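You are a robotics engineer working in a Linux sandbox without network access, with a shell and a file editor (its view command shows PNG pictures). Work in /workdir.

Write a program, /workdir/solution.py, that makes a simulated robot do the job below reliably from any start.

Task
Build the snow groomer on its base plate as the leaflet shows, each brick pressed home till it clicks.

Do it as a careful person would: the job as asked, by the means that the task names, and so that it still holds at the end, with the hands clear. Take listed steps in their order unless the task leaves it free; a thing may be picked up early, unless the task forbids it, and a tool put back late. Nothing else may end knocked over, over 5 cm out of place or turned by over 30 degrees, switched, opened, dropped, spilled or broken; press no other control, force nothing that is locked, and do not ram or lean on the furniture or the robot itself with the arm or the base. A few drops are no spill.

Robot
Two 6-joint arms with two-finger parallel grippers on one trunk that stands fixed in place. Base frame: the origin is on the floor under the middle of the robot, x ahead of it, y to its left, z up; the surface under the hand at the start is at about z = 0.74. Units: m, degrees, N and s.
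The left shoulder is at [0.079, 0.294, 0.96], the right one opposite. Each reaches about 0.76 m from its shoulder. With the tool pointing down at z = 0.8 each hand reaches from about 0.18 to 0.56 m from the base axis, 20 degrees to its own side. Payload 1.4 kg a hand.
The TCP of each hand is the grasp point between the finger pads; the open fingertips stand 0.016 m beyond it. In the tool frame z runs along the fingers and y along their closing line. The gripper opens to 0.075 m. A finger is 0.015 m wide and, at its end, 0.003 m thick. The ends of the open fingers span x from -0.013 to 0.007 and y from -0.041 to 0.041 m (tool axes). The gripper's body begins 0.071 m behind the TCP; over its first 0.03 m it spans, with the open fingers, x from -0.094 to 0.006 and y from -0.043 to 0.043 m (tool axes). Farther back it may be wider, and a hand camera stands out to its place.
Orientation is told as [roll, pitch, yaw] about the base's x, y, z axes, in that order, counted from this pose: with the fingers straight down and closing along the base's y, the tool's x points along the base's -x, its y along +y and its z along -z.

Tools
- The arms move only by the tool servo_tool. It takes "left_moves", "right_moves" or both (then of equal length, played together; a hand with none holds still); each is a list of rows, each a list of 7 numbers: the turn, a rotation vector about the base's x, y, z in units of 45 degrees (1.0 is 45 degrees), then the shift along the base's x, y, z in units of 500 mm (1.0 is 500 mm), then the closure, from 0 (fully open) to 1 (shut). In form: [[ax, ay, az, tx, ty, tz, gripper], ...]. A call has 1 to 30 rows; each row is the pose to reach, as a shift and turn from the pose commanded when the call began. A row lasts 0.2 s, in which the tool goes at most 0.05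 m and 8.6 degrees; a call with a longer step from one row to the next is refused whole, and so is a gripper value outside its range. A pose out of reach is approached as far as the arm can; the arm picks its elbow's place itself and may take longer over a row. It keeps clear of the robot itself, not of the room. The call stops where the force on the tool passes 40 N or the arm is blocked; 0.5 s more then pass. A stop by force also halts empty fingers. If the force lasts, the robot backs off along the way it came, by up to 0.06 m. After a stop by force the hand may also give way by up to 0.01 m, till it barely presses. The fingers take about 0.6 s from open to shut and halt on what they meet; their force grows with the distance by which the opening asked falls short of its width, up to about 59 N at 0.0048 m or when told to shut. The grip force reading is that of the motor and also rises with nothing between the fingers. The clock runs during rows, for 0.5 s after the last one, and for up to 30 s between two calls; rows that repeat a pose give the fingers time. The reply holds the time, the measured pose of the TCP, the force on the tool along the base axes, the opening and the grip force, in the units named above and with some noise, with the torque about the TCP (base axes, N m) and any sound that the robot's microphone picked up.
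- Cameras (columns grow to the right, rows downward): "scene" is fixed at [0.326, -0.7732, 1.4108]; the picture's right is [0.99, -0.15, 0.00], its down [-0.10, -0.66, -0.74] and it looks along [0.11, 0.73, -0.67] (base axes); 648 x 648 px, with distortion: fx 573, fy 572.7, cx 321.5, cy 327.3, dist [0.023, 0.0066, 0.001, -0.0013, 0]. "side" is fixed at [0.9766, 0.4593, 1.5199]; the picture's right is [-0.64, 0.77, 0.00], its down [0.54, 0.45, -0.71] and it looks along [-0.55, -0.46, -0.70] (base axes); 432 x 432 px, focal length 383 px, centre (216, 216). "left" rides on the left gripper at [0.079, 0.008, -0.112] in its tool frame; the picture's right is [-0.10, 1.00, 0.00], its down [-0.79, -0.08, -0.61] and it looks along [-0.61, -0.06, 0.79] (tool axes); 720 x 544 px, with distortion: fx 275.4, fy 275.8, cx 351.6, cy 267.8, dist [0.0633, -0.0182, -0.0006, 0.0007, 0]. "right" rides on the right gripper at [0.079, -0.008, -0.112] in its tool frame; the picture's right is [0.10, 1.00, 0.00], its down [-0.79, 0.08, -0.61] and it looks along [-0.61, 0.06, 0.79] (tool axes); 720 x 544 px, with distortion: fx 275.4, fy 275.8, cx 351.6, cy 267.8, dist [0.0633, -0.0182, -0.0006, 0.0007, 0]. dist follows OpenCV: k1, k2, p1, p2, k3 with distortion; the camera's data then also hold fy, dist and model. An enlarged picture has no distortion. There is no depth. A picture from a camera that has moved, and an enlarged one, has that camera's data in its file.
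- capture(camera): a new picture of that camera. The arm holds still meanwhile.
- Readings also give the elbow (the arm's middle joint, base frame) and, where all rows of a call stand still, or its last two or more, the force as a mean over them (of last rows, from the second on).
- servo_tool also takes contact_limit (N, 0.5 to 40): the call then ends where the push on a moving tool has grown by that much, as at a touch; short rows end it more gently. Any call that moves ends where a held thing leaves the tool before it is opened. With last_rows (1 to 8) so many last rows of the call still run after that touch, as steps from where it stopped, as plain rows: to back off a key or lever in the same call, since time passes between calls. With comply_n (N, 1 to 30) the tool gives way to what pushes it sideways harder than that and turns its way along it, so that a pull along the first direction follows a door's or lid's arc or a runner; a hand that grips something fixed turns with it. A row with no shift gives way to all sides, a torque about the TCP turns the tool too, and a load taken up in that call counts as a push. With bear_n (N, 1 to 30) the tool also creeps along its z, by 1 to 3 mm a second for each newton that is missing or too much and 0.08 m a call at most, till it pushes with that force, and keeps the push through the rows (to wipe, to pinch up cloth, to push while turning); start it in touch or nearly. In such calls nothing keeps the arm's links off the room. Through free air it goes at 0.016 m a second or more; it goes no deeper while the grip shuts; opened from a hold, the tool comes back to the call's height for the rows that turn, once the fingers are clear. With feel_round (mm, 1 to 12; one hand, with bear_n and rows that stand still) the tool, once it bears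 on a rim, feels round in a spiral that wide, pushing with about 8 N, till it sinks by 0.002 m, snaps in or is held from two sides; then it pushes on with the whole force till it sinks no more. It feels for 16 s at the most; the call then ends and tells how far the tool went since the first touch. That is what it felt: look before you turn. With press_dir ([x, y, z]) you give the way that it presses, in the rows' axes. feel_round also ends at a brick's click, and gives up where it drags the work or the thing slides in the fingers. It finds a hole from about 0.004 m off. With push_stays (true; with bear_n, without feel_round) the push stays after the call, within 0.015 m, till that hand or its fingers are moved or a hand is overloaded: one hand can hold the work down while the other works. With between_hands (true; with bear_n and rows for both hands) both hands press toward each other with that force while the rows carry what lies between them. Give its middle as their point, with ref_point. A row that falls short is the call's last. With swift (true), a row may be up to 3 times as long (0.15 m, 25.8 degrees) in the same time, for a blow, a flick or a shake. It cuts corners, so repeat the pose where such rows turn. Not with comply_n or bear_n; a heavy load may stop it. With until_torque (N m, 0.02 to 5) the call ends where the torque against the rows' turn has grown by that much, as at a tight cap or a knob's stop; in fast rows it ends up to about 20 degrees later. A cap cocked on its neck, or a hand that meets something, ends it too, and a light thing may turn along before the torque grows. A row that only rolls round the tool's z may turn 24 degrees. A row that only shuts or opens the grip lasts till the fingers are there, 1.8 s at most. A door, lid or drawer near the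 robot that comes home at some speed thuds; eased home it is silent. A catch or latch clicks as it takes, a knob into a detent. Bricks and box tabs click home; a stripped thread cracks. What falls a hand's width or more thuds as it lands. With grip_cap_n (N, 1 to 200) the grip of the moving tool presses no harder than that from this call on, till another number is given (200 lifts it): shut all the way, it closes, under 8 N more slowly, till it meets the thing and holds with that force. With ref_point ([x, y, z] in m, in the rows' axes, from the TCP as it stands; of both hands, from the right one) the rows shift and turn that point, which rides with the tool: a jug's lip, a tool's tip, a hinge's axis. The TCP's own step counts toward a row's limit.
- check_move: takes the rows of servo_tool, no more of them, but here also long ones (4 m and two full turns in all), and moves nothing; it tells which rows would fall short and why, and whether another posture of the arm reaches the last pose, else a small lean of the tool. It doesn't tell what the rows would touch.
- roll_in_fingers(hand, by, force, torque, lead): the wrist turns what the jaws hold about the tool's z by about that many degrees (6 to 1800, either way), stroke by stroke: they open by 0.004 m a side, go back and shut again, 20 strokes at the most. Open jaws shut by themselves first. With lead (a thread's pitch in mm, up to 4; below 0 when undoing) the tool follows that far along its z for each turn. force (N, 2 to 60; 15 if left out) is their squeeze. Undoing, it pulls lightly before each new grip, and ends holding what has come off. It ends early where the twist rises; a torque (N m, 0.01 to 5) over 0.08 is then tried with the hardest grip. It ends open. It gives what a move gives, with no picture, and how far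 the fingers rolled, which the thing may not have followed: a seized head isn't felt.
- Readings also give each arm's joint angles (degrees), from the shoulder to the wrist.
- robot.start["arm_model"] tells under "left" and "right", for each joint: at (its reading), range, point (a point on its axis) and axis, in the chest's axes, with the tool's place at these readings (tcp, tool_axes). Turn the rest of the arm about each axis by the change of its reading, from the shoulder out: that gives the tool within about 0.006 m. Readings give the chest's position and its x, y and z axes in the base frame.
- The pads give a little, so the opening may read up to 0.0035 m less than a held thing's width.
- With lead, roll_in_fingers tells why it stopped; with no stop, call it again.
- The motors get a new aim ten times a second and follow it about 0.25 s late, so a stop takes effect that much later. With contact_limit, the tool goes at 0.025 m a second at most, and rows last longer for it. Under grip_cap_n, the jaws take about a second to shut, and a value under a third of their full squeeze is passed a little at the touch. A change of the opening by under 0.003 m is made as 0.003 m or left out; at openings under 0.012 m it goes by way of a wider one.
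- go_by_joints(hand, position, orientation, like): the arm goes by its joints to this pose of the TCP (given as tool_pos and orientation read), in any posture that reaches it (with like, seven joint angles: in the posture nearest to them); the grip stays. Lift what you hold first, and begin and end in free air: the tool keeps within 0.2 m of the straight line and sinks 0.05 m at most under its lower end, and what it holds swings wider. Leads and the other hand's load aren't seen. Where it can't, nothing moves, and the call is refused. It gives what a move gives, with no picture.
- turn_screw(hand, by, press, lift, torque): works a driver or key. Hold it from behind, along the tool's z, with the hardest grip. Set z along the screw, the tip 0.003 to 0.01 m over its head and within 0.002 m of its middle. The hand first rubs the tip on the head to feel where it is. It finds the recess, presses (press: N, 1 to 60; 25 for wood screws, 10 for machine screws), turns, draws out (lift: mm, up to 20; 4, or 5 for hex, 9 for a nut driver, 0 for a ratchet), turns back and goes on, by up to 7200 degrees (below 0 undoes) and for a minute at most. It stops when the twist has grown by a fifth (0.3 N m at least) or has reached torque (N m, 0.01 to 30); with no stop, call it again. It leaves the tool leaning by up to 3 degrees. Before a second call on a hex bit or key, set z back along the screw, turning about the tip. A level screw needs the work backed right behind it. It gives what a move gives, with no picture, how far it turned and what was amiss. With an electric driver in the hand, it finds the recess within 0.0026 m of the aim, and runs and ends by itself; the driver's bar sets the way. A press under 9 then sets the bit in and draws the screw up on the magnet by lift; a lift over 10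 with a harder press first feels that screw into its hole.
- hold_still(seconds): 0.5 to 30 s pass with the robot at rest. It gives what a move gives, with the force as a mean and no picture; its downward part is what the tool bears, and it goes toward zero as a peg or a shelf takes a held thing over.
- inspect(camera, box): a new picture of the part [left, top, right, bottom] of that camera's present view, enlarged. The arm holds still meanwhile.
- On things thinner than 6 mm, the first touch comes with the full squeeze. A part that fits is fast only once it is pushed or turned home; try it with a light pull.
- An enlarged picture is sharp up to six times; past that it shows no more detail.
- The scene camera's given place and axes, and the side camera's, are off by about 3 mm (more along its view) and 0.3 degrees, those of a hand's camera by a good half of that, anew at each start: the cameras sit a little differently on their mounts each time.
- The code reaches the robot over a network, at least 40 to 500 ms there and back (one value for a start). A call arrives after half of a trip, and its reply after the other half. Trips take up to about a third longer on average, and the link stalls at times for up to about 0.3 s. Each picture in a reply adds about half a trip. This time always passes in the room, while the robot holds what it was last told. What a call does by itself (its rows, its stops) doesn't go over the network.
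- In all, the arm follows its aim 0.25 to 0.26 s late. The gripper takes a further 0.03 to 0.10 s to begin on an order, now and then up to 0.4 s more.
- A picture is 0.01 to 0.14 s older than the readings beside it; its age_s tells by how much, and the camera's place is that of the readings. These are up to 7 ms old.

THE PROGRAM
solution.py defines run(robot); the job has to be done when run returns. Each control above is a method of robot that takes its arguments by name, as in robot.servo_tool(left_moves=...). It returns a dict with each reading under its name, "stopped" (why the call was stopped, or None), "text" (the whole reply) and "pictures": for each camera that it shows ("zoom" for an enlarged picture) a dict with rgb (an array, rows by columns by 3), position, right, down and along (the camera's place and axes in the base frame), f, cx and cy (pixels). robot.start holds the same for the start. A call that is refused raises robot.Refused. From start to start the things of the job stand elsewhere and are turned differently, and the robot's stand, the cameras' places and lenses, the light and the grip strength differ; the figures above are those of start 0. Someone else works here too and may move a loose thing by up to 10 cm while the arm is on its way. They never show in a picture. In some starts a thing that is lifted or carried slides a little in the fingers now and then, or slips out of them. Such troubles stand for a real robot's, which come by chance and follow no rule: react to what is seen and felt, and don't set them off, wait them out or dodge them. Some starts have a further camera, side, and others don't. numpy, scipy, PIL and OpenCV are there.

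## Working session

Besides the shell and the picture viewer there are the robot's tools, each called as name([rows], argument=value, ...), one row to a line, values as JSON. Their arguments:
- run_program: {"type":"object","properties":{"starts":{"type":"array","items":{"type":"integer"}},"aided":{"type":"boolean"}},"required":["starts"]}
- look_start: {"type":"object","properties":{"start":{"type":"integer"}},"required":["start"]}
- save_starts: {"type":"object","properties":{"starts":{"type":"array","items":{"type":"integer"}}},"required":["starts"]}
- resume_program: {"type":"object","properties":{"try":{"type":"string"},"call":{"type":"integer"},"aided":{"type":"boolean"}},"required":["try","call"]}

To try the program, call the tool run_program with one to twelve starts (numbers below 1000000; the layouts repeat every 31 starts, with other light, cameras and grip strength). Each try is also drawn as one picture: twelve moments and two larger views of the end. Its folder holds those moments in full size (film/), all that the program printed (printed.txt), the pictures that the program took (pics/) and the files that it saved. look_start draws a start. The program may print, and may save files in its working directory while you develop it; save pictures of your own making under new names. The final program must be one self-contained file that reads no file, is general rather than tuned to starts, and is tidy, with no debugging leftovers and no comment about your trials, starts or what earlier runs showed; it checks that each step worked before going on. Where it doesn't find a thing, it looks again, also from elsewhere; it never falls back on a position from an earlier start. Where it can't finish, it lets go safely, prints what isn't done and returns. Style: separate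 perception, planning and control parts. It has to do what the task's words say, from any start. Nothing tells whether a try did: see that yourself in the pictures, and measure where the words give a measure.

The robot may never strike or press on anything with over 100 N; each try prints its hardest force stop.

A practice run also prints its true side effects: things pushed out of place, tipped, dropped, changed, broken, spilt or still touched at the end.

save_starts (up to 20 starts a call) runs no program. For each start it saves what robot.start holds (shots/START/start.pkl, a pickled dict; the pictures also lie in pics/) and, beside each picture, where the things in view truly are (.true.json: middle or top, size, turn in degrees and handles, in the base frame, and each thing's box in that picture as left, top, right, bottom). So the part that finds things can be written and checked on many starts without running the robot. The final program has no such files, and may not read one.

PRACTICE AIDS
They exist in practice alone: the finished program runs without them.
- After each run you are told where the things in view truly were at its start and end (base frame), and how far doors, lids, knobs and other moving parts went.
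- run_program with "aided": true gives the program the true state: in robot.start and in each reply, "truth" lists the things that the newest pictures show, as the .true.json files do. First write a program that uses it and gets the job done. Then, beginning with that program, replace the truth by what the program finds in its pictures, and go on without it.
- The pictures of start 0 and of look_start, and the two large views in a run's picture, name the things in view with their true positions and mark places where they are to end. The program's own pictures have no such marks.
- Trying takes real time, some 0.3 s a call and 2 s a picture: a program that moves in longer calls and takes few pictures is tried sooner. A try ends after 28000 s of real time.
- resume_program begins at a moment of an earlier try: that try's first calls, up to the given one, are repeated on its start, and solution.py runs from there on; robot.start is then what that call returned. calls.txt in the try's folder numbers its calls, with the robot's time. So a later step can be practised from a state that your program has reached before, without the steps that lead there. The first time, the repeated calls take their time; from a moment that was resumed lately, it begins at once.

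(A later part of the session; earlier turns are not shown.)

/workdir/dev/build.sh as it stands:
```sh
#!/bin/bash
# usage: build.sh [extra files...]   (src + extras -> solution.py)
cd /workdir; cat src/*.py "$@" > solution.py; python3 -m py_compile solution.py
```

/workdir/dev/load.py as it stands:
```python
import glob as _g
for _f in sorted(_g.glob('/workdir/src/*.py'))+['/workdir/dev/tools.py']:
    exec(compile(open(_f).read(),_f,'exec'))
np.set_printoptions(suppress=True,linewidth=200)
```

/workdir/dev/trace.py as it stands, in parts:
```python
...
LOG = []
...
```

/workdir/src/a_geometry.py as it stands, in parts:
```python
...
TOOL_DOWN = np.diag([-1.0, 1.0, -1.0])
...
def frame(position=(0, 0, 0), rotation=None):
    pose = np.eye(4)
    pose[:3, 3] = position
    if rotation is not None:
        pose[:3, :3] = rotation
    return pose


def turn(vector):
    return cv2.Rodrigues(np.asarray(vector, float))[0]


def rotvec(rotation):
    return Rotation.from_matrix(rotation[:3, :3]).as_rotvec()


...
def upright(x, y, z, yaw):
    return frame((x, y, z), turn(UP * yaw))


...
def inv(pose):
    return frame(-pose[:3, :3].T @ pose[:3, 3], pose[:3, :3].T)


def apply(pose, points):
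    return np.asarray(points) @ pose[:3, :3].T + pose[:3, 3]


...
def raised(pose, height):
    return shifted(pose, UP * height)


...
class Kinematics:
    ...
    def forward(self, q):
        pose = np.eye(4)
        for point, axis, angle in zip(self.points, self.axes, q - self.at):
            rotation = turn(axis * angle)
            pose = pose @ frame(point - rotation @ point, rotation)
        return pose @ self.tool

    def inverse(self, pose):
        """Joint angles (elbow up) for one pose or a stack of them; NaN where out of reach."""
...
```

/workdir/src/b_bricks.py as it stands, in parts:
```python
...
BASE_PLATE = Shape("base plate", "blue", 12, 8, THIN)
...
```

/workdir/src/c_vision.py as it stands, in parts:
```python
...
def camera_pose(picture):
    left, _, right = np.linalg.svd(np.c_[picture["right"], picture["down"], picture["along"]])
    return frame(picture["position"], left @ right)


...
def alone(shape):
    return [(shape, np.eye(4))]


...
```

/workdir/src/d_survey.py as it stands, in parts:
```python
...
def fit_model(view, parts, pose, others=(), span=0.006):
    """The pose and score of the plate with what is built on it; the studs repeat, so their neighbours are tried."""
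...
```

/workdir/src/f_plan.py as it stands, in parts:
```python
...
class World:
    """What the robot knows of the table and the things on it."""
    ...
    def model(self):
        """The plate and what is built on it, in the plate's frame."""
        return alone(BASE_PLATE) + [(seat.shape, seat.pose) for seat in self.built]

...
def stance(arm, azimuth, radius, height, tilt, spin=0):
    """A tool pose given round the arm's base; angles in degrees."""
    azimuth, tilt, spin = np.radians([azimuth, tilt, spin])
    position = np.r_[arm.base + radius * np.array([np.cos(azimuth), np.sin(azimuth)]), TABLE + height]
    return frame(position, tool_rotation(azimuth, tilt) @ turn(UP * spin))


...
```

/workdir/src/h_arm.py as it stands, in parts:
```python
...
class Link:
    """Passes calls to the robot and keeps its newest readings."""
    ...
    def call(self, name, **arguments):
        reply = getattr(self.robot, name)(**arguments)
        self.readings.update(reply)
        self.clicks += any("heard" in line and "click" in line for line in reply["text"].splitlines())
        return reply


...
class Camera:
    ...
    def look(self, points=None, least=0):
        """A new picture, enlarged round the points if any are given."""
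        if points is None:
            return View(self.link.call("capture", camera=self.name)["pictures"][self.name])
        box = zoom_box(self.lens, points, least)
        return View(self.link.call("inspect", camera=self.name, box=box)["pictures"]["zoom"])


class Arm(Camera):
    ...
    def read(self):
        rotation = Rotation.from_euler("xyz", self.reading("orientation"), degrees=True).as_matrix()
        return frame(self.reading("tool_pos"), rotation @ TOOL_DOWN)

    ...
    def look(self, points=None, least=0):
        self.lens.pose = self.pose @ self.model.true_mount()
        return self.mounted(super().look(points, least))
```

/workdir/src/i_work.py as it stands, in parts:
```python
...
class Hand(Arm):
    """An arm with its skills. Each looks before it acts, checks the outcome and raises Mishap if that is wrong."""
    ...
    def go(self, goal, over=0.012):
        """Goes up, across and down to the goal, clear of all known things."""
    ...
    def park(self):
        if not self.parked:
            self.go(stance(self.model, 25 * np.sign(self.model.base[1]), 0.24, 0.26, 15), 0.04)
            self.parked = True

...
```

run_program(starts=[34])

```text
start 34: the program ran to its end; ended at 478 s after 344 calls; force stops 0; side effects: none; picture: runs/014_start34/film.png
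truly, at the start (base frame, m): light blue base plate middle [0.432, -0.115, 0.745], turned 111.0 degrees; yellow two-by-four sloped brick middle [0.612, -0.445, 0.752], turned -164.0 degrees; grey two-by-four brick middle [0.34, 0.2, 0.752], turned -97.0 degrees; black two-by-two sloped brick middle [0.42, -0.413, 0.752], turned 24.0 degrees; black two-by-two sloped brick middle [0.378, -0.336, 0.752], turned 153.0 degrees; black two-by-four brick middle [0.581, -0.1, 0.752], turned -30.0 degrees; black two-by-four brick middle [0.57, 0.118, 0.752], turned 30.0 degrees; red two-by-six brick middle [0.623, 0.234, 0.752], turned -84.0 degrees; yellow one-by-two brick middle [0.39, 0.064, 0.752], turned -9.0 degrees; yellow one-by-two brick middle [0.353, 0.129, 0.752], turned 162.0 degrees; red two-by-six brick middle [0.63, -0.328, 0.752], turned -32.0 degrees; white two-by-four brick middle [0.328, 0.306, 0.752], turned -121.0 degrees; red two-by-four sloped brick middle [0.386, -0.495, 0.752], turned 133.0 degrees; red two-by-four building plate middle [0.497, -0.573, 0.745], turned -70.0 degrees; orange round brick middle [0.397, 0.265, 0.752], turned 77.0 degrees; grey round brick middle [0.292, -0.086, 0.752], turned 132.0 degrees
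truly, at the end (base frame, m): light blue base plate middle [0.378, 0.184, 0.745], turned -31.0 degrees; yellow two-by-four sloped brick middle [0.612, -0.445, 0.752], turned -164.0 degrees; grey two-by-four brick middle [0.447, 0.143, 0.759], turned 59.0 degrees; black two-by-two sloped brick middle [0.42, -0.413, 0.752], turned 24.0 degrees; black two-by-two sloped brick middle [0.378, -0.336, 0.752], turned 153.0 degrees; black two-by-four brick middle [0.581, -0.1, 0.752], turned -30.0 degrees; black two-by-four brick middle [0.57, 0.118, 0.752], turned 30.0 degrees; red two-by-six brick middle [0.623, 0.234, 0.752], turned -84.0 degrees; yellow one-by-two brick middle [0.487, 0.143, 0.752], turned -106.0 degrees; yellow one-by-two brick middle [0.402, 0.254, 0.752], turned 149.0 degrees; red two-by-six brick middle [0.63, -0.328, 0.752], turned -32.0 degrees; white two-by-four brick middle [0.329, 0.319, 0.752], turned -122.0 degrees; red two-by-four sloped brick middle [0.386, -0.495, 0.752], turned 133.0 degrees; red two-by-four building plate middle [0.497, -0.573, 0.745], turned -70.0 degrees; orange round brick middle [0.407, 0.278, 0.752], turned 86.0 degrees
the base plate isn't where it was
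something is in the way of the grey 2x4 brick
something is in the way of the grey 2x4 brick
something is in the way of the grey 2x4 brick
something is in the way of the grey 2x4 brick
something is in the way of the grey 2x4 brick
something is in the way of the grey 2x4 brick
something is in the way of the grey 2x4 brick
something is in the way of the grey 2x4 brick
something is in the way of the grey 2x4 brick
something is in the way of the grey 2x4 brick
something is in the way of the grey 2x4 brick
something is in the way of the grey 2x4 brick
something is in the way of the grey 2x4 brick
something is in the way of the grey 2x4 brick
something is in the way of the grey 2x4 brick
something is in the way of the grey 2x4 brick
something is in the way of the grey 2x4 brick
something is in the way of the grey 2x4 brick
something is in the way of the grey 2x4 brick
something is in the way of the grey 2x4 brick
something is in the way of the grey 2x4 brick
something is in the way of the grey 2x4 brick
something is in the way of the grey 2x4 brick
something is in the way of the grey 2x4 brick
something is in the way of the grey 2x4 brick
something is in the way of the grey 2x4 brick
something is in the way of the grey 2x4 brick
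something is in the way of the grey 2x4 brick
something is in the way of the grey 2x4 brick
something is in the way of the grey 2x4 brick
something is in the way of the grey 2x4 brick
something is in the way of the grey 2x4 brick
something is in the way of the grey 2x4 brick
something is in the way of the grey 2x4 brick
no way on
not done: step 2, the grey 2x4 brick
not done: step 2, the yellow 2x4 slope
not done: step 3, the black 2x2 slope
not done: step 3, the black 2x2 slope
not done: step 4, the black 2x4 brick
not done: step 4, the black 2x4 brick
not done: step 5, the yellow 1x2 brick
not done: step 5, the yellow 1x2 brick
not done: step 5, the red 2x6 brick
not done: step 6, the red 2x6 brick
not done: step 7, the white 2x4 brick
not done: step 8, the red 2x4 plate
not done: step 8, the red 2x4 slope
not done: step 9, the grey round brick
not done: step 9, the orange round brick
```

```bash
cd /workdir; head -90 runs/014_start34/trace.txt | cut -c1-330
```

```text
[4]    model 0.84 -0.6 1.6 1.9 -0.3 -0.0 0.1
[7]    model 0.78 -0.6 1.8 1.8 -0.5 -0.0 0.0
[10]    model 0.83 -0.6 1.8 1.8 -0.3 0.0 -0.0
[13]    model 0.78 -0.3 1.3 0.9 -0.2 0.1 -0.1
[16]    model 0.76 0.0 1.8 1.0 -0.4 -0.1 0.0
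[19]    model 0.85 0.3 0.9 1.2 -0.4 -0.0 0.0
[26]    found black 2x2 slope 0.72/-1.1, black 2x2 slope 0.63/-1.2, grey round 0.71/-0.4, red 2x4 slope 0.80/-0.5, red 2x4 plate 0.73/-0.7, red 2x6 0.76/-0.8, yellow 2x4 slope 0.77/-0.2, white 2x4 0.71/-1.5 | missing 7
[30]    model 0.85 2.5 0.4 1.4 0.1 0.3 0.0
[33]    model 0.82 3.1 0.4 2.0 0.1 0.3 0.1
[36]    model 0.80 2.2 0.1 1.5 0.0 0.3 0.1
[39]    model 0.80 2.0 0.6 0.8 -0.0 0.1 -0.0
[42]    model 0.83 2.0 1.0 1.3 0.1 0.2 -0.1
[45]    model 0.83 1.6 0.7 1.1 -0.0 0.1 -0.0
[52]    found yellow 1x2 0.75/-0.4, white 2x4 0.72/0.5, white 2x4 0.72/-0.0, white 2x4 0.53/-1.3, yellow 1x2 0.75/-0.5, red 2x6 0.75/-1.1 | missing 1
[52] CAL right [0.9, -0.0, 0.2, -2.6, -0.2, -2.3, 0.4, 0.3, 0.5] [-0.8, 0.6, -1.0, -0.9, 1.0, 0.2] tips True table 0.7370
[52] CAL left [-1.5, 0.8, 0.3, -0.5, -0.6, -3.6, 0.2, 0.1, 1.2] [1.3, -1.4, -5.7, -2.2, 0.5, 1.0] tips True table 0.7370
[56]    found  | missing 1
[60]    found  | missing 1
[63]    found orange round 0.77/-0.2 | missing 0
[63] STEP BUILD grey 2x4 brick left 0/32 cost 0.2 from [0.343 0.21 ] to [-0.08  0.  ] t=111
[65]    near 0.81 -0.8 -4.7 -2.3 -0.2 -0.2 -0.4
[67]    near 0.83 -0.4 -0.5 -0.0 0.0 0.0 -0.1
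[69]    shut 30.7 1.4 -0.0 0.4 0.3 -0.1 -0.3
[71]    held 0.78 0.0 0.5 -0.7 0.2 0.2 0.1
[73]    model 0.86 1.4 -0.8 -3.1 -0.3 -0.8 -0.4
[73]    E 0.6 1.2 29.9 -0.0 0.7 0.9 | off 1.64 sc 0.74 0.86 F -0.8 0.1 0.6
[75]    E -1.5 0.5 9.6 0.0 0.3 -0.1 | off 1.60 sc 0.77 0.85 F 4.9 -3.7 -0.4
[77]    E 3.1 2.0 11.1 0.2 -0.5 -0.1 | off 3.74 sc 0.72 0.82 F 1.3 -0.7 -1.3
[79]    E -0.9 -0.2 6.3 -0.2 0.1 -0.1 | off 0.93 sc 0.75 0.84 F 2.9 -2.3 -0.7
[81]    E 1.7 1.4 8.4 0.2 -0.3 -0.0 | off 2.21 sc 0.72 0.85 F -4.2 3.1 1.0
[83]    model 0.57 0.9 1.4 0.0 0.4 -1.1 -0.9
[83]    E -2.3 -3.2 7.0 -0.5 1.4 0.9 | off 4.26 sc 0.76 0.57 F 3.1 -2.9 -1.0
[85]    E 0.2 1.4 4.6 0.3 -1.1 -1.1 | off 1.74 sc 0.75 0.84 F 3.4 -3.2 -0.8
[87]    E 2.6 2.6 11.7 0.3 -1.0 -0.4 | off 3.83 sc 0.71 0.85 F -2.5 3.6 0.7
[88]    bear 12 {} F 1.2 -0.9 13.0 
[89]    E 1.9 2.2 4.3 0.1 -1.1 -0.2 | off 2.97 sc 0.72 0.85 F 1.2 -0.9 13.0
[92]    E 1.4 -0.8 7.6 -0.5 -0.3 0.3 | off 1.67 sc 0.72 0.62 F 0.6 -0.7 -0.7
[94]    E 0.6 -0.6 7.8 -0.4 0.2 0.6 | off 1.12 sc 0.73 0.62 F 2.7 -2.9 1.3
[96]    E 0.5 2.7 4.5 0.4 -0.8 -0.5 | off 2.88 sc 0.74 0.84 F 1.6 -1.2 0.6
[98]    E 0.2 2.5 9.0 0.3 -0.1 -0.3 | off 2.59 sc 0.76 0.85 F -3.8 4.0 0.8
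[100]    E -1.8 -0.2 6.2 0.1 0.5 -0.3 | off 1.98 sc 0.76 0.84 F 2.9 -1.2 0.9
[102]    E 0.4 0.3 7.0 0.4 0.0 -0.1 | off 0.57 sc 0.74 0.83 F -0.8 -0.3 0.3
[103]    bear 12 {} F 2.7 -1.5 12.9 
[104]    E -0.1 0.0 2.9 0.1 -0.2 0.1 | off 0.15 sc 0.73 0.84 F 2.7 -1.5 12.9
[107]    E -0.1 -0.0 3.1 -0.0 -0.3 0.1 | off 0.14 sc 0.75 0.84 F 0.2 -1.3 -0.5
[109]    E -0.1 -0.1 3.0 -0.0 -0.2 0.1 | off 0.20 sc 0.75 0.85 F -1.2 0.8 -1.6
[111]    E -0.1 -0.0 3.0 0.0 -0.2 0.1 | off 0.19 sc 0.74 0.84 F -0.6 0.0 -2.4
[113]    model 0.56 2.2 2.7 1.8 1.2 -0.7 -0.3
[113]    E -1.4 -2.6 7.3 -1.2 0.2 0.4 | off 3.06 sc 0.75 0.56 F 4.5 -4.9 -2.5
[115]    E -0.0 -1.3 5.5 -1.0 0.2 0.5 | off 1.39 sc 0.73 0.68 F 1.0 -0.5 -1.8
[117]    model 0.57 1.9 2.9 0.4 0.9 -0.2 -0.2
[117]    E -1.5 -2.4 7.2 -0.9 0.4 0.3 | off 2.95 sc 0.73 0.57 F 2.9 -2.7 -1.5
[118]    bear 12 {} F 2.2 -0.6 13.2 
[119]    model 0.26 -1.5 -2.7 -1.6 1.6 -0.5 0.3
[119] MISHAP the base plate isn't where it was
[120]       ~ {}  heard: thud
[123]       ~ {'contact_limit': 8} contact
[124] MISHAP something is in the way of the grey 2x4 brick
[127]       ~ {'contact_limit': 8} contact
[128] MISHAP something is in the way of the grey 2x4 brick
[131]       ~ {'contact_limit': 8} contact
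[132] MISHAP something is in the way of the grey 2x4 brick
[135]       ~ {'contact_limit': 8} contact
[136] MISHAP something is in the way of the grey 2x4 brick
[139]       ~ {'contact_limit': 8} contact
[140] MISHAP something is in the way of the grey 2x4 brick
[143]       ~ {'contact_limit': 8} contact
[144] MISHAP something is in the way of the grey 2x4 brick
[147]       ~ {'contact_limit': 8} contact
[148] MISHAP something is in the way of the grey 2x4 brick
[151]       ~ {'contact_limit': 8} contact
[152] MISHAP something is in the way of the grey 2x4 brick
[155]       ~ {'contact_limit': 8} contact
[156] MISHAP something is in the way of the grey 2x4 brick
[159]       ~ {'contact_limit': 8} contact
[160] MISHAP something is in the way of the grey 2x4 brick
[163]       ~ {'contact_limit': 8} contact
[164] MISHAP something is in the way of the grey 2x4 brick
[167]       ~ {'contact_limit': 8} contact
[168] MISHAP something is in the way of the grey 2x4 brick
[171]       ~ {'contact_limit': 8} contact
[172] MISHAP something is in the way of the grey 2x4 brick
[175]       ~ {'contact_limit': 8} contact
[176] MISHAP something is in the way of the grey 2x4 brick
[179]       ~ {'contact_limit': 8} contact
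[180] MISHAP something is in the way of the grey 2x4 brick
[183]       ~ {'contact_limit': 8} contact
[184] MISHAP something is in the way of the grey 2x4 brick
[187]       ~ {'contact_limit': 8} contact
[188] MISHAP something is in the way of the grey 2x4 brick
```

View /workdir/runs/014_start34/film.png

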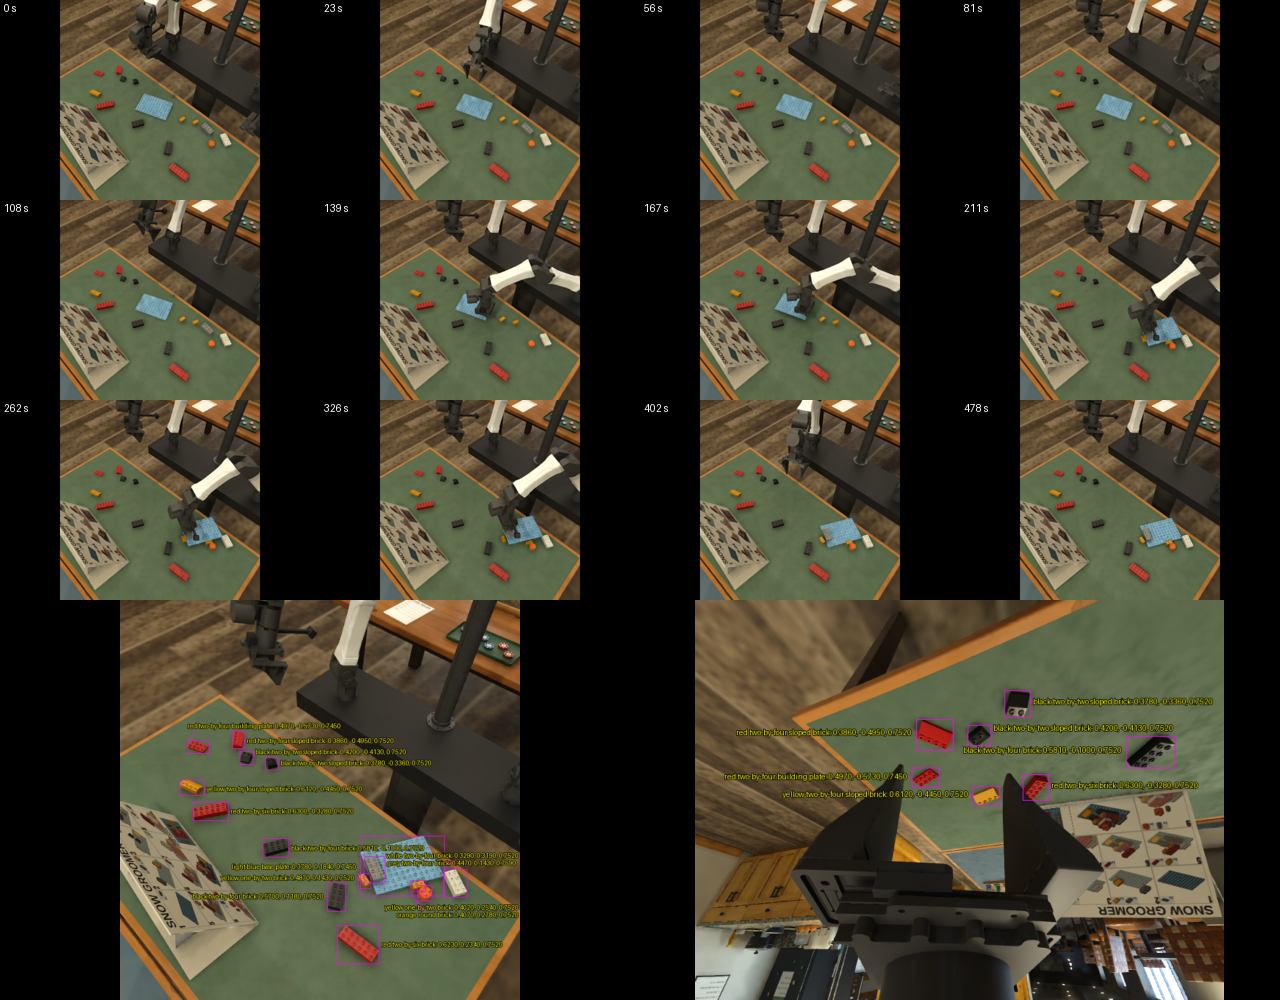

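```bash
cd /workdir; cat > dev/logs.py <<'E'
# offline helpers (exec after load.py)
import os,json,glob
def load_log(run): 
    run=glob.glob('/workdir/runs/%s*'%run)[0] if not os.path.isdir(run) else run
    L=pickle.load(open(run+'/log.pkl','rb'));load_log.run=run
    return L
def with_pics(L,i):
    r=dict(L[i][2]);r['pictures']={c:dict(p,rgb=cv2.imread('%s/pics/%03d_%s.png'%(load_log.run,i,c))[:,:,::-1].copy()) for c,p in r.get('pictures',{}).items()}
    return r
def read_pose(r,n): return frame(r[n+'_tool_pos'],Rotation.from_euler('xyz',r[n+'_orientation'],degrees=True).as_matrix()@TOOL_DOWN)
class Replay:
    class Refused(Exception): pass
    class End(BaseException): pass
    def __init__(s,run,stop=None):
        s.L=load_log(run);s.i=0;s.start=with_pics(s.L,0);s.stop=stop or len(s.L)-1
    def __getattr__(s,name):
        def f(**k):
            if s.i>=s.stop: raise s.End()
            s.i+=1
            assert s.L[s.i][0]==name,(s.i,s.L[s.i][0],name)
            return with_pics(s.L,s.i)
        return f
E
python3 - <<'E'
exec(open('/workdir/dev/load.py').read());exec(open('/workdir/dev/logs.py').read())
L=load_log('014');prev=None
for i in range(70,112):
    n,a,r=L[i]
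    if n!='servo_tool':continue
    P=read_pose(r,'left');q=np.array(r['left_joint angles'])
    if prev is not None:
        row=np.array(a['left_moves'][-1]);print(i,len(a['left_moves']),'cmd',(row[3:6]*500).round(1),(row[:3]*45).round(1),'read',((P-prev)[:3,3]*1e3).round(1),np.degrees(rotvec(P[:3,:3]@prev[:3,:3].T)).round(1),'dq',(q-q0).round(1),r['left_contact_force'])
    prev,q0=P,q
print(q,P[:3,3])
E
```

```text
72 17 cmd [  58.9 -244.9    8.2] [  0.4  -0.1 -61. ] read [  59.5 -245.6   11.1] [  0.3   0.2 -60.6] dq [ 29.   42.    0.  -76.7  34.8  -0.5 -31.6] [-0.8, 0.1, 0.6]
74 3 cmd [ -0.1  -0.2 -15.2] [-0.7 -0.3 -0.8] read [ -1.2   0.8 -19. ] [-0.3 -0.3 -0.9] dq [ 0.   0.4  0.   3.6 -4.5  0.  -0.9] [4.9, -3.7, -0.4]
76 1 cmd [ 1.2 -1.5 -1.9] [-0.4 -0.1  0.1] read [ 3.1 -2.5  1. ] [-0.8 -0.2  0.1] dq [-0.1  0.3  0.  -0.9 -0.1 -0.3  0. ] [1.3, -0.7, -1.3]
78 1 cmd [-2.5  2.  -3.6] [0.5 0.3 0.1] read [-3.3  2.3 -4.8] [ 0.6  0.5 -0.1] dq [ 0.1  0.   0.   1.1 -0.4  0.1  0. ] [2.9, -2.3, -0.7]
80 1 cmd [ 0.5 -0.8  1.3] [ 0.  0. -0.] read [ 1.6 -1.2  1.7] [-0.2 -0.3  0.1] dq [ 0.   0.1  0.  -0.6  0.2  0.   0. ] [-4.2, 3.1, 1.0]
82 1 cmd [-1.5  1.  -0.9] [-0.  0.  0.] read [-2.7  2.4 -2.8] [ 0.3  0.5 -0.1] dq [ 0.  -0.2  0.   1.1 -0.4  0.   0. ] [3.1, -2.9, -1.0]
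84 1 cmd [ 3.8 -0.8  0.4] [-1.2 -1.  -0.8] read [ 3.2 -1.  -0.1] [-1.  -1.1 -0.8] dq [-0.2 -0.8  0.   1.5 -2.2 -0.2 -1. ] [3.4, -3.2, -0.8]
86 1 cmd [-0.9 -0.4  2.9] [0.9 0.7 1.2] read [ 1.4 -1.6  6.2] [0.1 0.2 0.7] dq [ 0.1  0.2  0.  -1.8  1.8  0.1  0.7] [-2.5, 3.6, 0.7]
88 15 cmd [0. 0. 0.] [0. 0. 0.] read [-1.4  0.4 -9.2] [0.1 0.4 0. ] dq [-0.1  0.8  0.   0.6 -1.1 -0.2  0.1] [1.2, -0.9, 13.0]
90 1 cmd [0.  0.  8.7] [0. 0. 0.] read [ 0.3 -0.1  1.5] [-0.1 -0.  -0. ] dq [ 0.  -0.1  0.   0.   0.1  0.   0. ] [-3.2, 2.7, 2.1]
91 1 cmd [-0.1  0.   3. ] [0. 0. 0.] read [-0.4  0.   1. ] [0.1 0.  0. ] dq [ 0.1 -0.1  0.   0.   0.2  0.   0. ] [0.6, -0.7, -0.7]
93 1 cmd [-0.   1.3 -0.4] [ 0.4 -0.3 -0.3] read [-0.5  0.1  0. ] [ 0.1 -0.3 -0.1] dq [ 0.1 -0.3  0.   0.5 -0.3  0.3  0. ] [2.7, -2.9, 1.3]
95 1 cmd [ 0.3  0.7 -0.5] [-0.  -0.6 -0.6] read [0.4 0.4 0. ] [ 0.1 -0.2 -0.3] dq [ 0.   0.   0.  -0.1 -0.1  0.2 -0.3] [1.6, -1.2, 0.6]
97 1 cmd [-2.2 -0.7  2.9] [0.6 0.6 0.6] read [-0.9 -0.2  3.4] [0.6 0.4 0.3] dq [ 0.1  0.3  0.  -1.6  2.   0.2  0.4] [-3.8, 4.0, 0.8]
99 1 cmd [-1.9 -0.7 -0.9] [ 0.  0. -0.] read [-2.9  0.4 -1.7] [ 0.3  0.3 -0.1] dq [ 0.2  0.   0.   0.7 -0.2  0.   0.1] [2.9, -1.2, 0.9]
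101 1 cmd [ 1.1 -1.4  1.3] [-0.6 -0.1  0.3] read [ 1.7 -1.4  0.6] [-0.4 -0.4  0.4] dq [ 0.  -0.2  0.   0.1 -0.5  0.   0.4] [-0.8, -0.3, 0.3]
103 15 cmd [0. 0. 0.] [0. 0. 0.] read [-1.3  0.1 -6.3] [-0.2  0.4 -0. ] dq [ 0.   0.5  0.   0.6 -0.9 -0.4  0. ] [2.7, -1.5, 12.9]
105 1 cmd [0.  0.  8.6] [-0.  0.  0.] read [ 0.5 -0.3  1.8] [-0.2 -0.1 -0. ] dq [ 0.  -0.2  0.  -0.1  0.1  0.   0. ] [-3.1, 4.7, 2.5]
106 1 cmd [-0.  0.  3.] [0. 0. 0.] read [ 0.2 -0.1  0.7] [0. 0. 0.] dq [-0.1 -0.1  0.   0.   0.   0.   0. ] [0.2, -1.3, -0.5]
108 1 cmd [0.4 0.2 4.3] [ 0. -0. -0.] read [0.6 0.5 2.9] [ 0.4 -0.1  0. ] dq [ 0.   0.   0.  -0.6  0.9  0.3  0. ] [-1.2, 0.8, -1.6]
110 1 cmd [ 0.4 -0.1  4.4] [-0.  0.  0.] read [-0.2  0.9  2.4] [0.1 0.2 0.1] dq [ 0.  -0.1  0.  -0.4  0.7  0.  -0.1] [-0.6, 0.0, -2.4]
[41.  62.   0.  55.8 60.9 90.2 64.9] [ 0.4001 -0.0477  0.7818]
```

```bash
cd /workdir; python3 - <<'E'
exec(open('/workdir/dev/load.py').read());exec(open('/workdir/dev/logs.py').read())
L=load_log('014');prev=None
M=inv(read_pose(L[0][2],'left'))@camera_pose(L[0][2]['pictures']['left'])
C=None
for i in range(53,112):
    n,a,r=L[i]
    if n=='servo_tool' and 'left_moves' in a:
        P=read_pose(r,'left');row=np.array(a['left_moves'][-1]);t=r['time_s']
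        if C is None: C=P
        else: C=frame(C[:3,3]+row[3:6]*.5,turn(np.radians(row[:3]*45))@C[:3,:3])
        print(i,'t',t,'read-cmd',((P-C)[:3,3]*1e3).round(1),np.degrees(rotvec(P[:3,:3]@C[:3,:3].T)).round(1),end=' ' if L[i+1][0]=='inspect' else '\n')
    elif n=='inspect' and a['camera']=='left':
        Q=camera_pose(r['pictures']['zoom'])@inv(M);print('   later',((Q-P)[:3,3]*1e3).round(1),r['pictures']['zoom'].get('age_s'),r.get('time_s'))
print(L[81][2]['text'],L[81][2]['pictures'])
E
```

```text
53 t 100.9 read-cmd [0. 0. 0.] [0. 0. 0.]
   later [ 0.3 -0.2  0.4] 0.107 None
   later [ 0.3 -0.2  0.4] 0.132 None
57 t 105.6 read-cmd [-2.2  0.3  0.6] [ 0.4  0.3 -0.3]
64 t 120.7 read-cmd [-0.8  1.4  1.5] [-0.1  0.3 -0.7]    later [ 0.5 -0.3  0.1] 0.126 None
66 t 122.0 read-cmd [-0.9  2.3  1.3] [-0.1  0.1 -0.8]    later [ 0.5 -0.3  0.3] 0.136 None
68 t 124.2 read-cmd [-1.5  1.3  0.9] [-0.1 -0.1 -0.7]
69 t 125.3 read-cmd [-1.   0.9  1. ] [-0.1 -0.2 -0.6]
70 t 126.5 read-cmd [-2.   1.3 -0.5] [-0.1 -0.1 -0.6]    later [ 0.5 -0.1  0.1] 0.124 None
72 t 131.2 read-cmd [-1.3  0.6  2.4] [-0.1  0.3 -0.2]    later [0.2 0.2 0.4] 0.121 None
74 t 133.3 read-cmd [-2.4  1.6 -1.3] [ 0.4  0.3 -0.3]    later [0.3 0.4 0.4] 0.108 None
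76 t 134.7 read-cmd [-0.5  0.7  1.6] [-0.   0.1 -0.3]    later [0.3 0.  0.3] 0.135 None
78 t 135.9 read-cmd [-1.2  1.   0.4] [ 0.   0.2 -0.4]    later [ 0.1 -0.   0.3] 0.119 None
80 t 137.2 read-cmd [-0.2  0.6  0.8] [-0.2 -0.1 -0.3]    later [ 0.4 -0.   0.3] 0.113 None
82 t 138.5 read-cmd [-1.4  2.  -1. ] [ 0.2  0.4 -0.4]    later [ 0.4 -0.1  0. ] 0.127 None
84 t 139.8 read-cmd [-2.   1.8 -1.5] [ 0.3  0.4 -0.4]    later [0.3 0.2 0.4] 0.131 None
86 t 141.1 read-cmd [0.3 0.5 1.8] [-0.4 -0.2 -0.9]    later [-0.3 -0.2  0.8] 0.125 None
88 t 145.2 read-cmd [-1.1  0.9 -7.4] [-0.4  0.2 -0.9]    later [0.2 0.1 0.5] 0.114 None
90 t 146.5 read-cmd [ -0.8   0.8 -14.6] [-0.4  0.2 -0.9]
91 t 147.4 read-cmd [ -1.1   0.8 -16.6] [-0.4  0.2 -0.9]    later [-0.1  0.   0. ] 0.127 None
93 t 148.7 read-cmd [ -1.6  -0.4 -16.2] [-0.6  0.3 -0.7]    later [ 0.1 -0.   0.1] 0.131 None
95 t 150.0 read-cmd [ -1.4  -0.7 -15.7] [-0.5  0.6 -0.4]    later [ 0.3 -0.   0.2] 0.111 None
97 t 151.3 read-cmd [ -0.1  -0.2 -15.1] [-0.5  0.4 -0.6]    later [0.5 0.1 0.9] 0.105 None
99 t 152.6 read-cmd [ -1.1   0.9 -15.9] [-0.2  0.6 -0.7]    later [0.4 0.1 0.3] 0.129 None
101 t 153.9 read-cmd [ -0.5   0.9 -16.7] [-0.   0.3 -0.7]    later [0.4 0.4 0.1] 0.133 None
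103 t 158.0 read-cmd [ -1.8   1.  -23. ] [-0.2  0.7 -0.7]    later [0.6 0.  0.4] 0.136 None
105 t 159.3 read-cmd [ -1.3   0.7 -29.8] [-0.4  0.6 -0.7]
106 t 160.1 read-cmd [ -1.1   0.6 -32.1] [-0.4  0.6 -0.7]    later [0.4 0.2 0.2] 0.136 None
108 t 161.4 read-cmd [ -0.8   0.9 -33.5] [-0.   0.5 -0.7]    later [ 0.4 -0.1  0.3] 0.106 None
110 t 162.8 read-cmd [ -1.4   1.9 -35.6] [ 0.1  0.7 -0.6]    later [-0.  -0.3  0.9] 0.12 None
3.25 times; it has an f, cx and cy of its own {'zoom': {'position': array([ 0.3251, -0.0705,  0.8934]), 'right': array([-0.3119,  0.9497, -0.0261]), 'down': array([0.7391, 0.2598, 0.6214]), 'along': array([ 0.597 ,  0.1745, -0.783 ]), 'f': 895.7, 'cx': 450.5, 'cy': 382.4, 'age_s': 0.113}}
```

```bash
cd /workdir; tail -12 runs/014_start34/trace.txt | cut -c1-200; stat -c '%y %n' runs/014_start34/pics/{004,052,063,065,119}*.png runs/014_start34/{trace.txt,film.png,solution.py} solution.py; sed -n '4p;52p;63p;119p' runs/014_start34/calls.txt; nproc
```

```text
[310]    found  | missing 1
[315]    found  | missing 1
[319]    found  | missing 1
[323]    found  | missing 1
[325]    found  | missing 1
[328]    found  | missing 1
[331]    found  | missing 1
[334]    found  | missing 1
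[337]    found  | missing 1
[340]    found  | missing 1
[343]    found  | missing 1
[344] END cpu 68
1970-01-01 00:00:00.000000000 +0000 runs/014_start34/pics/004_right.png
1970-01-01 00:00:00.000000000 +0000 runs/014_start34/pics/063_zoom.png
1970-01-01 00:00:00.000000000 +0000 runs/014_start34/pics/065_zoom.png
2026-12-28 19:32:58.567389183 +0000 runs/014_start34/trace.txt
1970-01-01 00:00:00.000000000 +0000 runs/014_start34/film.png
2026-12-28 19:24:35.197338135 +0000 runs/014_start34/solution.py
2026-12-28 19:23:48.299979271 +0000 solution.py
4 5.7 s inspect
52 98.9 s inspect
63 112.0 s inspect
119 170.9 s inspect
2stat: cannot statx 'runs/014_start34/pics/052*.png': No such file or directory
stat: cannot statx 'runs/014_start34/pics/119*.png': No such file or directory
```

```bash
cd /workdir; ls runs/014_start34/pics/*.png | xargs -n1 basename | tr '\n' ' ' | cut -c1-900; echo; grep -v servo runs/014_start34/calls.txt | awk '{printf "%s ",$1}' | cut -c1-300
```

```text
000_left.png 000_right.png 000_scene.png 000_side.png 004_right.png 005_zoom.png 008_right.png 009_zoom.png 012_right.png 013_zoom.png 015_right.png 017_zoom.png 019_right.png 020_zoom.png 023_right.png 024_zoom.png 027_right.png 028_zoom.png 029_zoom.png 030_zoom.png 031_zoom.png 032_zoom.png 037_left.png 038_zoom.png 041_left.png 042_zoom.png 044_left.png 045_zoom.png 048_left.png 050_zoom.png 053_left.png 054_zoom.png 057_left.png 058_zoom.png 061_left.png 062_zoom.png 063_zoom.png 064_zoom.png 065_zoom.png 066_zoom.png 069_left.png 070_zoom.png 071_zoom.png 075_right.png 076_zoom.png 078_scene.png 079_zoom.png 082_zoom.png 084_zoom.png 088_zoom.png 091_zoom.png 093_zoom.png 095_zoom.png 097_zoom.png 099_zoom.png 102_zoom.png 104_zoom.png 106_zoom.png 108_zoom.png 112_zoom.png 114_zoom.png 116_zoom.png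 118_zoom.png 120_zoom.png 122_zoom.png 125_zoom.png 128_zoom.png 130_zoom.png 132_z

3 4 6 7 9 10 12 13 15 16 18 19 21 22 23 24 25 26 29 30 32 33 35 36 38 39 41 42 44 45 47 48 49 50 51 52 54 55 56 59 60 62 63 65 67 71 73 75 77 79 81 83 85 87 89 92 94 96 98 100 102 104 107 109 111 113 115 117 119 122 126 130 134 138 142 146 150 154 158 162 166 170 174 178 182 186 190 194 198 202 206 
```

```bash
cd /workdir; python3 - <<'E'
p='dev/logs.py';s=open(p).read()
s=s.replace('''    r=dict(L[i][2]);r['pictures']={c:dict(p,rgb=cv2.imread('%s/pics/%03d_%s.png'%(load_log.run,i,c))[:,:,::-1].copy()) for c,p in r.get('pictures',{}).items()}
    return r''','''    r=dict(L[i][2]);r['pictures']={c:dict(p,rgb=cv2.imread(pic_path(L,i,c))[:,:,::-1].copy()) for c,p in r.get('pictures',{}).items()}
    return r
def pic_path(L,i,c='zoom'):
    if i==0: return '%s/pics/000_%s.png'%(load_log.run,c)
    files=sorted((f for f in glob.glob(load_log.run+'/pics/*.png') if '/000_' not in f),key=lambda f:int(os.path.basename(f).split('_')[0]))
    return files[sum(bool(x[2].get('pictures')) for x in L[1:i])]''')
open(p,'w').write(s)
E
cat > exp/e5.py <<'E'
def run(robot):
    link=Link(robot);w=World();H=[Hand(link,n,w) for n in('left','right')]
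    t=link.readings['truth'];t=t['things'] if isinstance(t,dict) else t
    t=[x for x in t if 'base' in x['name']][0];P0=upright(*t['centre'][:2],.74,np.radians(t['yaw']));w.plate=P0
    rng=np.random.default_rng(1);out=[]
    for a,spin in zip(H,(65,0)):
        [h.park() for h in H if h is not a]
        d=P0[:2,3]-a.model.base;az=np.degrees(np.arctan2(d[1],d[0]));r=min(np.linalg.norm(d),.49 if spin else .45)
        if np.linalg.norm(d)>.6: continue
        a.go(stance(a.model,az,r,.075,0,spin),.02)
        v=a.look(apply(P0,BASE_PLATE.corners),300);P,sc=fit_model(v,alone(BASE_PLATE),P0,span=.02)
        def meas():
            nonlocal P
            v=a.look(apply(P,BASE_PLATE.corners),300);P,sc=fit_model(v,alone(BASE_PLATE),P,span=.004)
            return P0@inv(P)@v.tool
        def send(ps): link.call('servo_tool',**{a.name+'_moves':[[*(np.degrees(p[3:])/45),*(p[:3]/.5),0.] for p in ps]})
        K=a.model.kinematics;q=a.q;F=K.forward(q)
        def tw(dq): G=K.forward(q+dq);return np.r_[(G-F)[:3,3],rotvec(G[:3,:3]@F[:3,:3].T)]
        up=np.r_[0,0,.01,0,0,0];dq=K.inverse(raised(F,.01))-K.inverse(F)
        least=np.radians([.3,.5,.8,1,1,1]);dq2=np.where(abs(dq)<least,np.where(dq<-1e-4,-1,1)*least,dq)
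        print(a.name,'sc %.2f'%sc,np.degrees(q).round(),'dq',np.degrees(dq).round(1),'dither',(tw(dq2)[:3]*1e3).round(1))
        S={'direct':lambda D:[D],'hold':lambda D:[D]*8,'peck3':lambda D:[D+up*k for k in(1,.5,0)],'peck6':lambda D:[D+up*k for k in(1,1,.75,.5,.25,0)],'dith6':lambda D:[D+tw(dq2)*k for k in(1,1,.75,.5,.25,0)]}
        for name,f in S.items():
            send(f(np.zeros(6)));T=meas();R=a.read;E=[];tot=np.zeros(6)
            for i in range(7):
                D=np.r_[rng.uniform(-.0012,.0012,2),0,0,0,0]-tot*.5;tot+=D;send(f(D));T2=meas();R2=a.read
                E.append(np.r_[(T2-T)[:3,3]-D[:3],(R2-R)[:3,3]-D[:3],rotvec(T2[:3,:3]@T[:3,:3].T)*.0573]*1e3);T,R=T2,R2
            print('  ',name,'rms true/read/deg',np.sqrt(np.mean(np.square(E),0)).round(2).tolist())
    pickle.dump(LOG,open('log.pkl','wb'))
E
dev/build.sh dev/trace.py exp/e5.py
```

```text
(no output)
```

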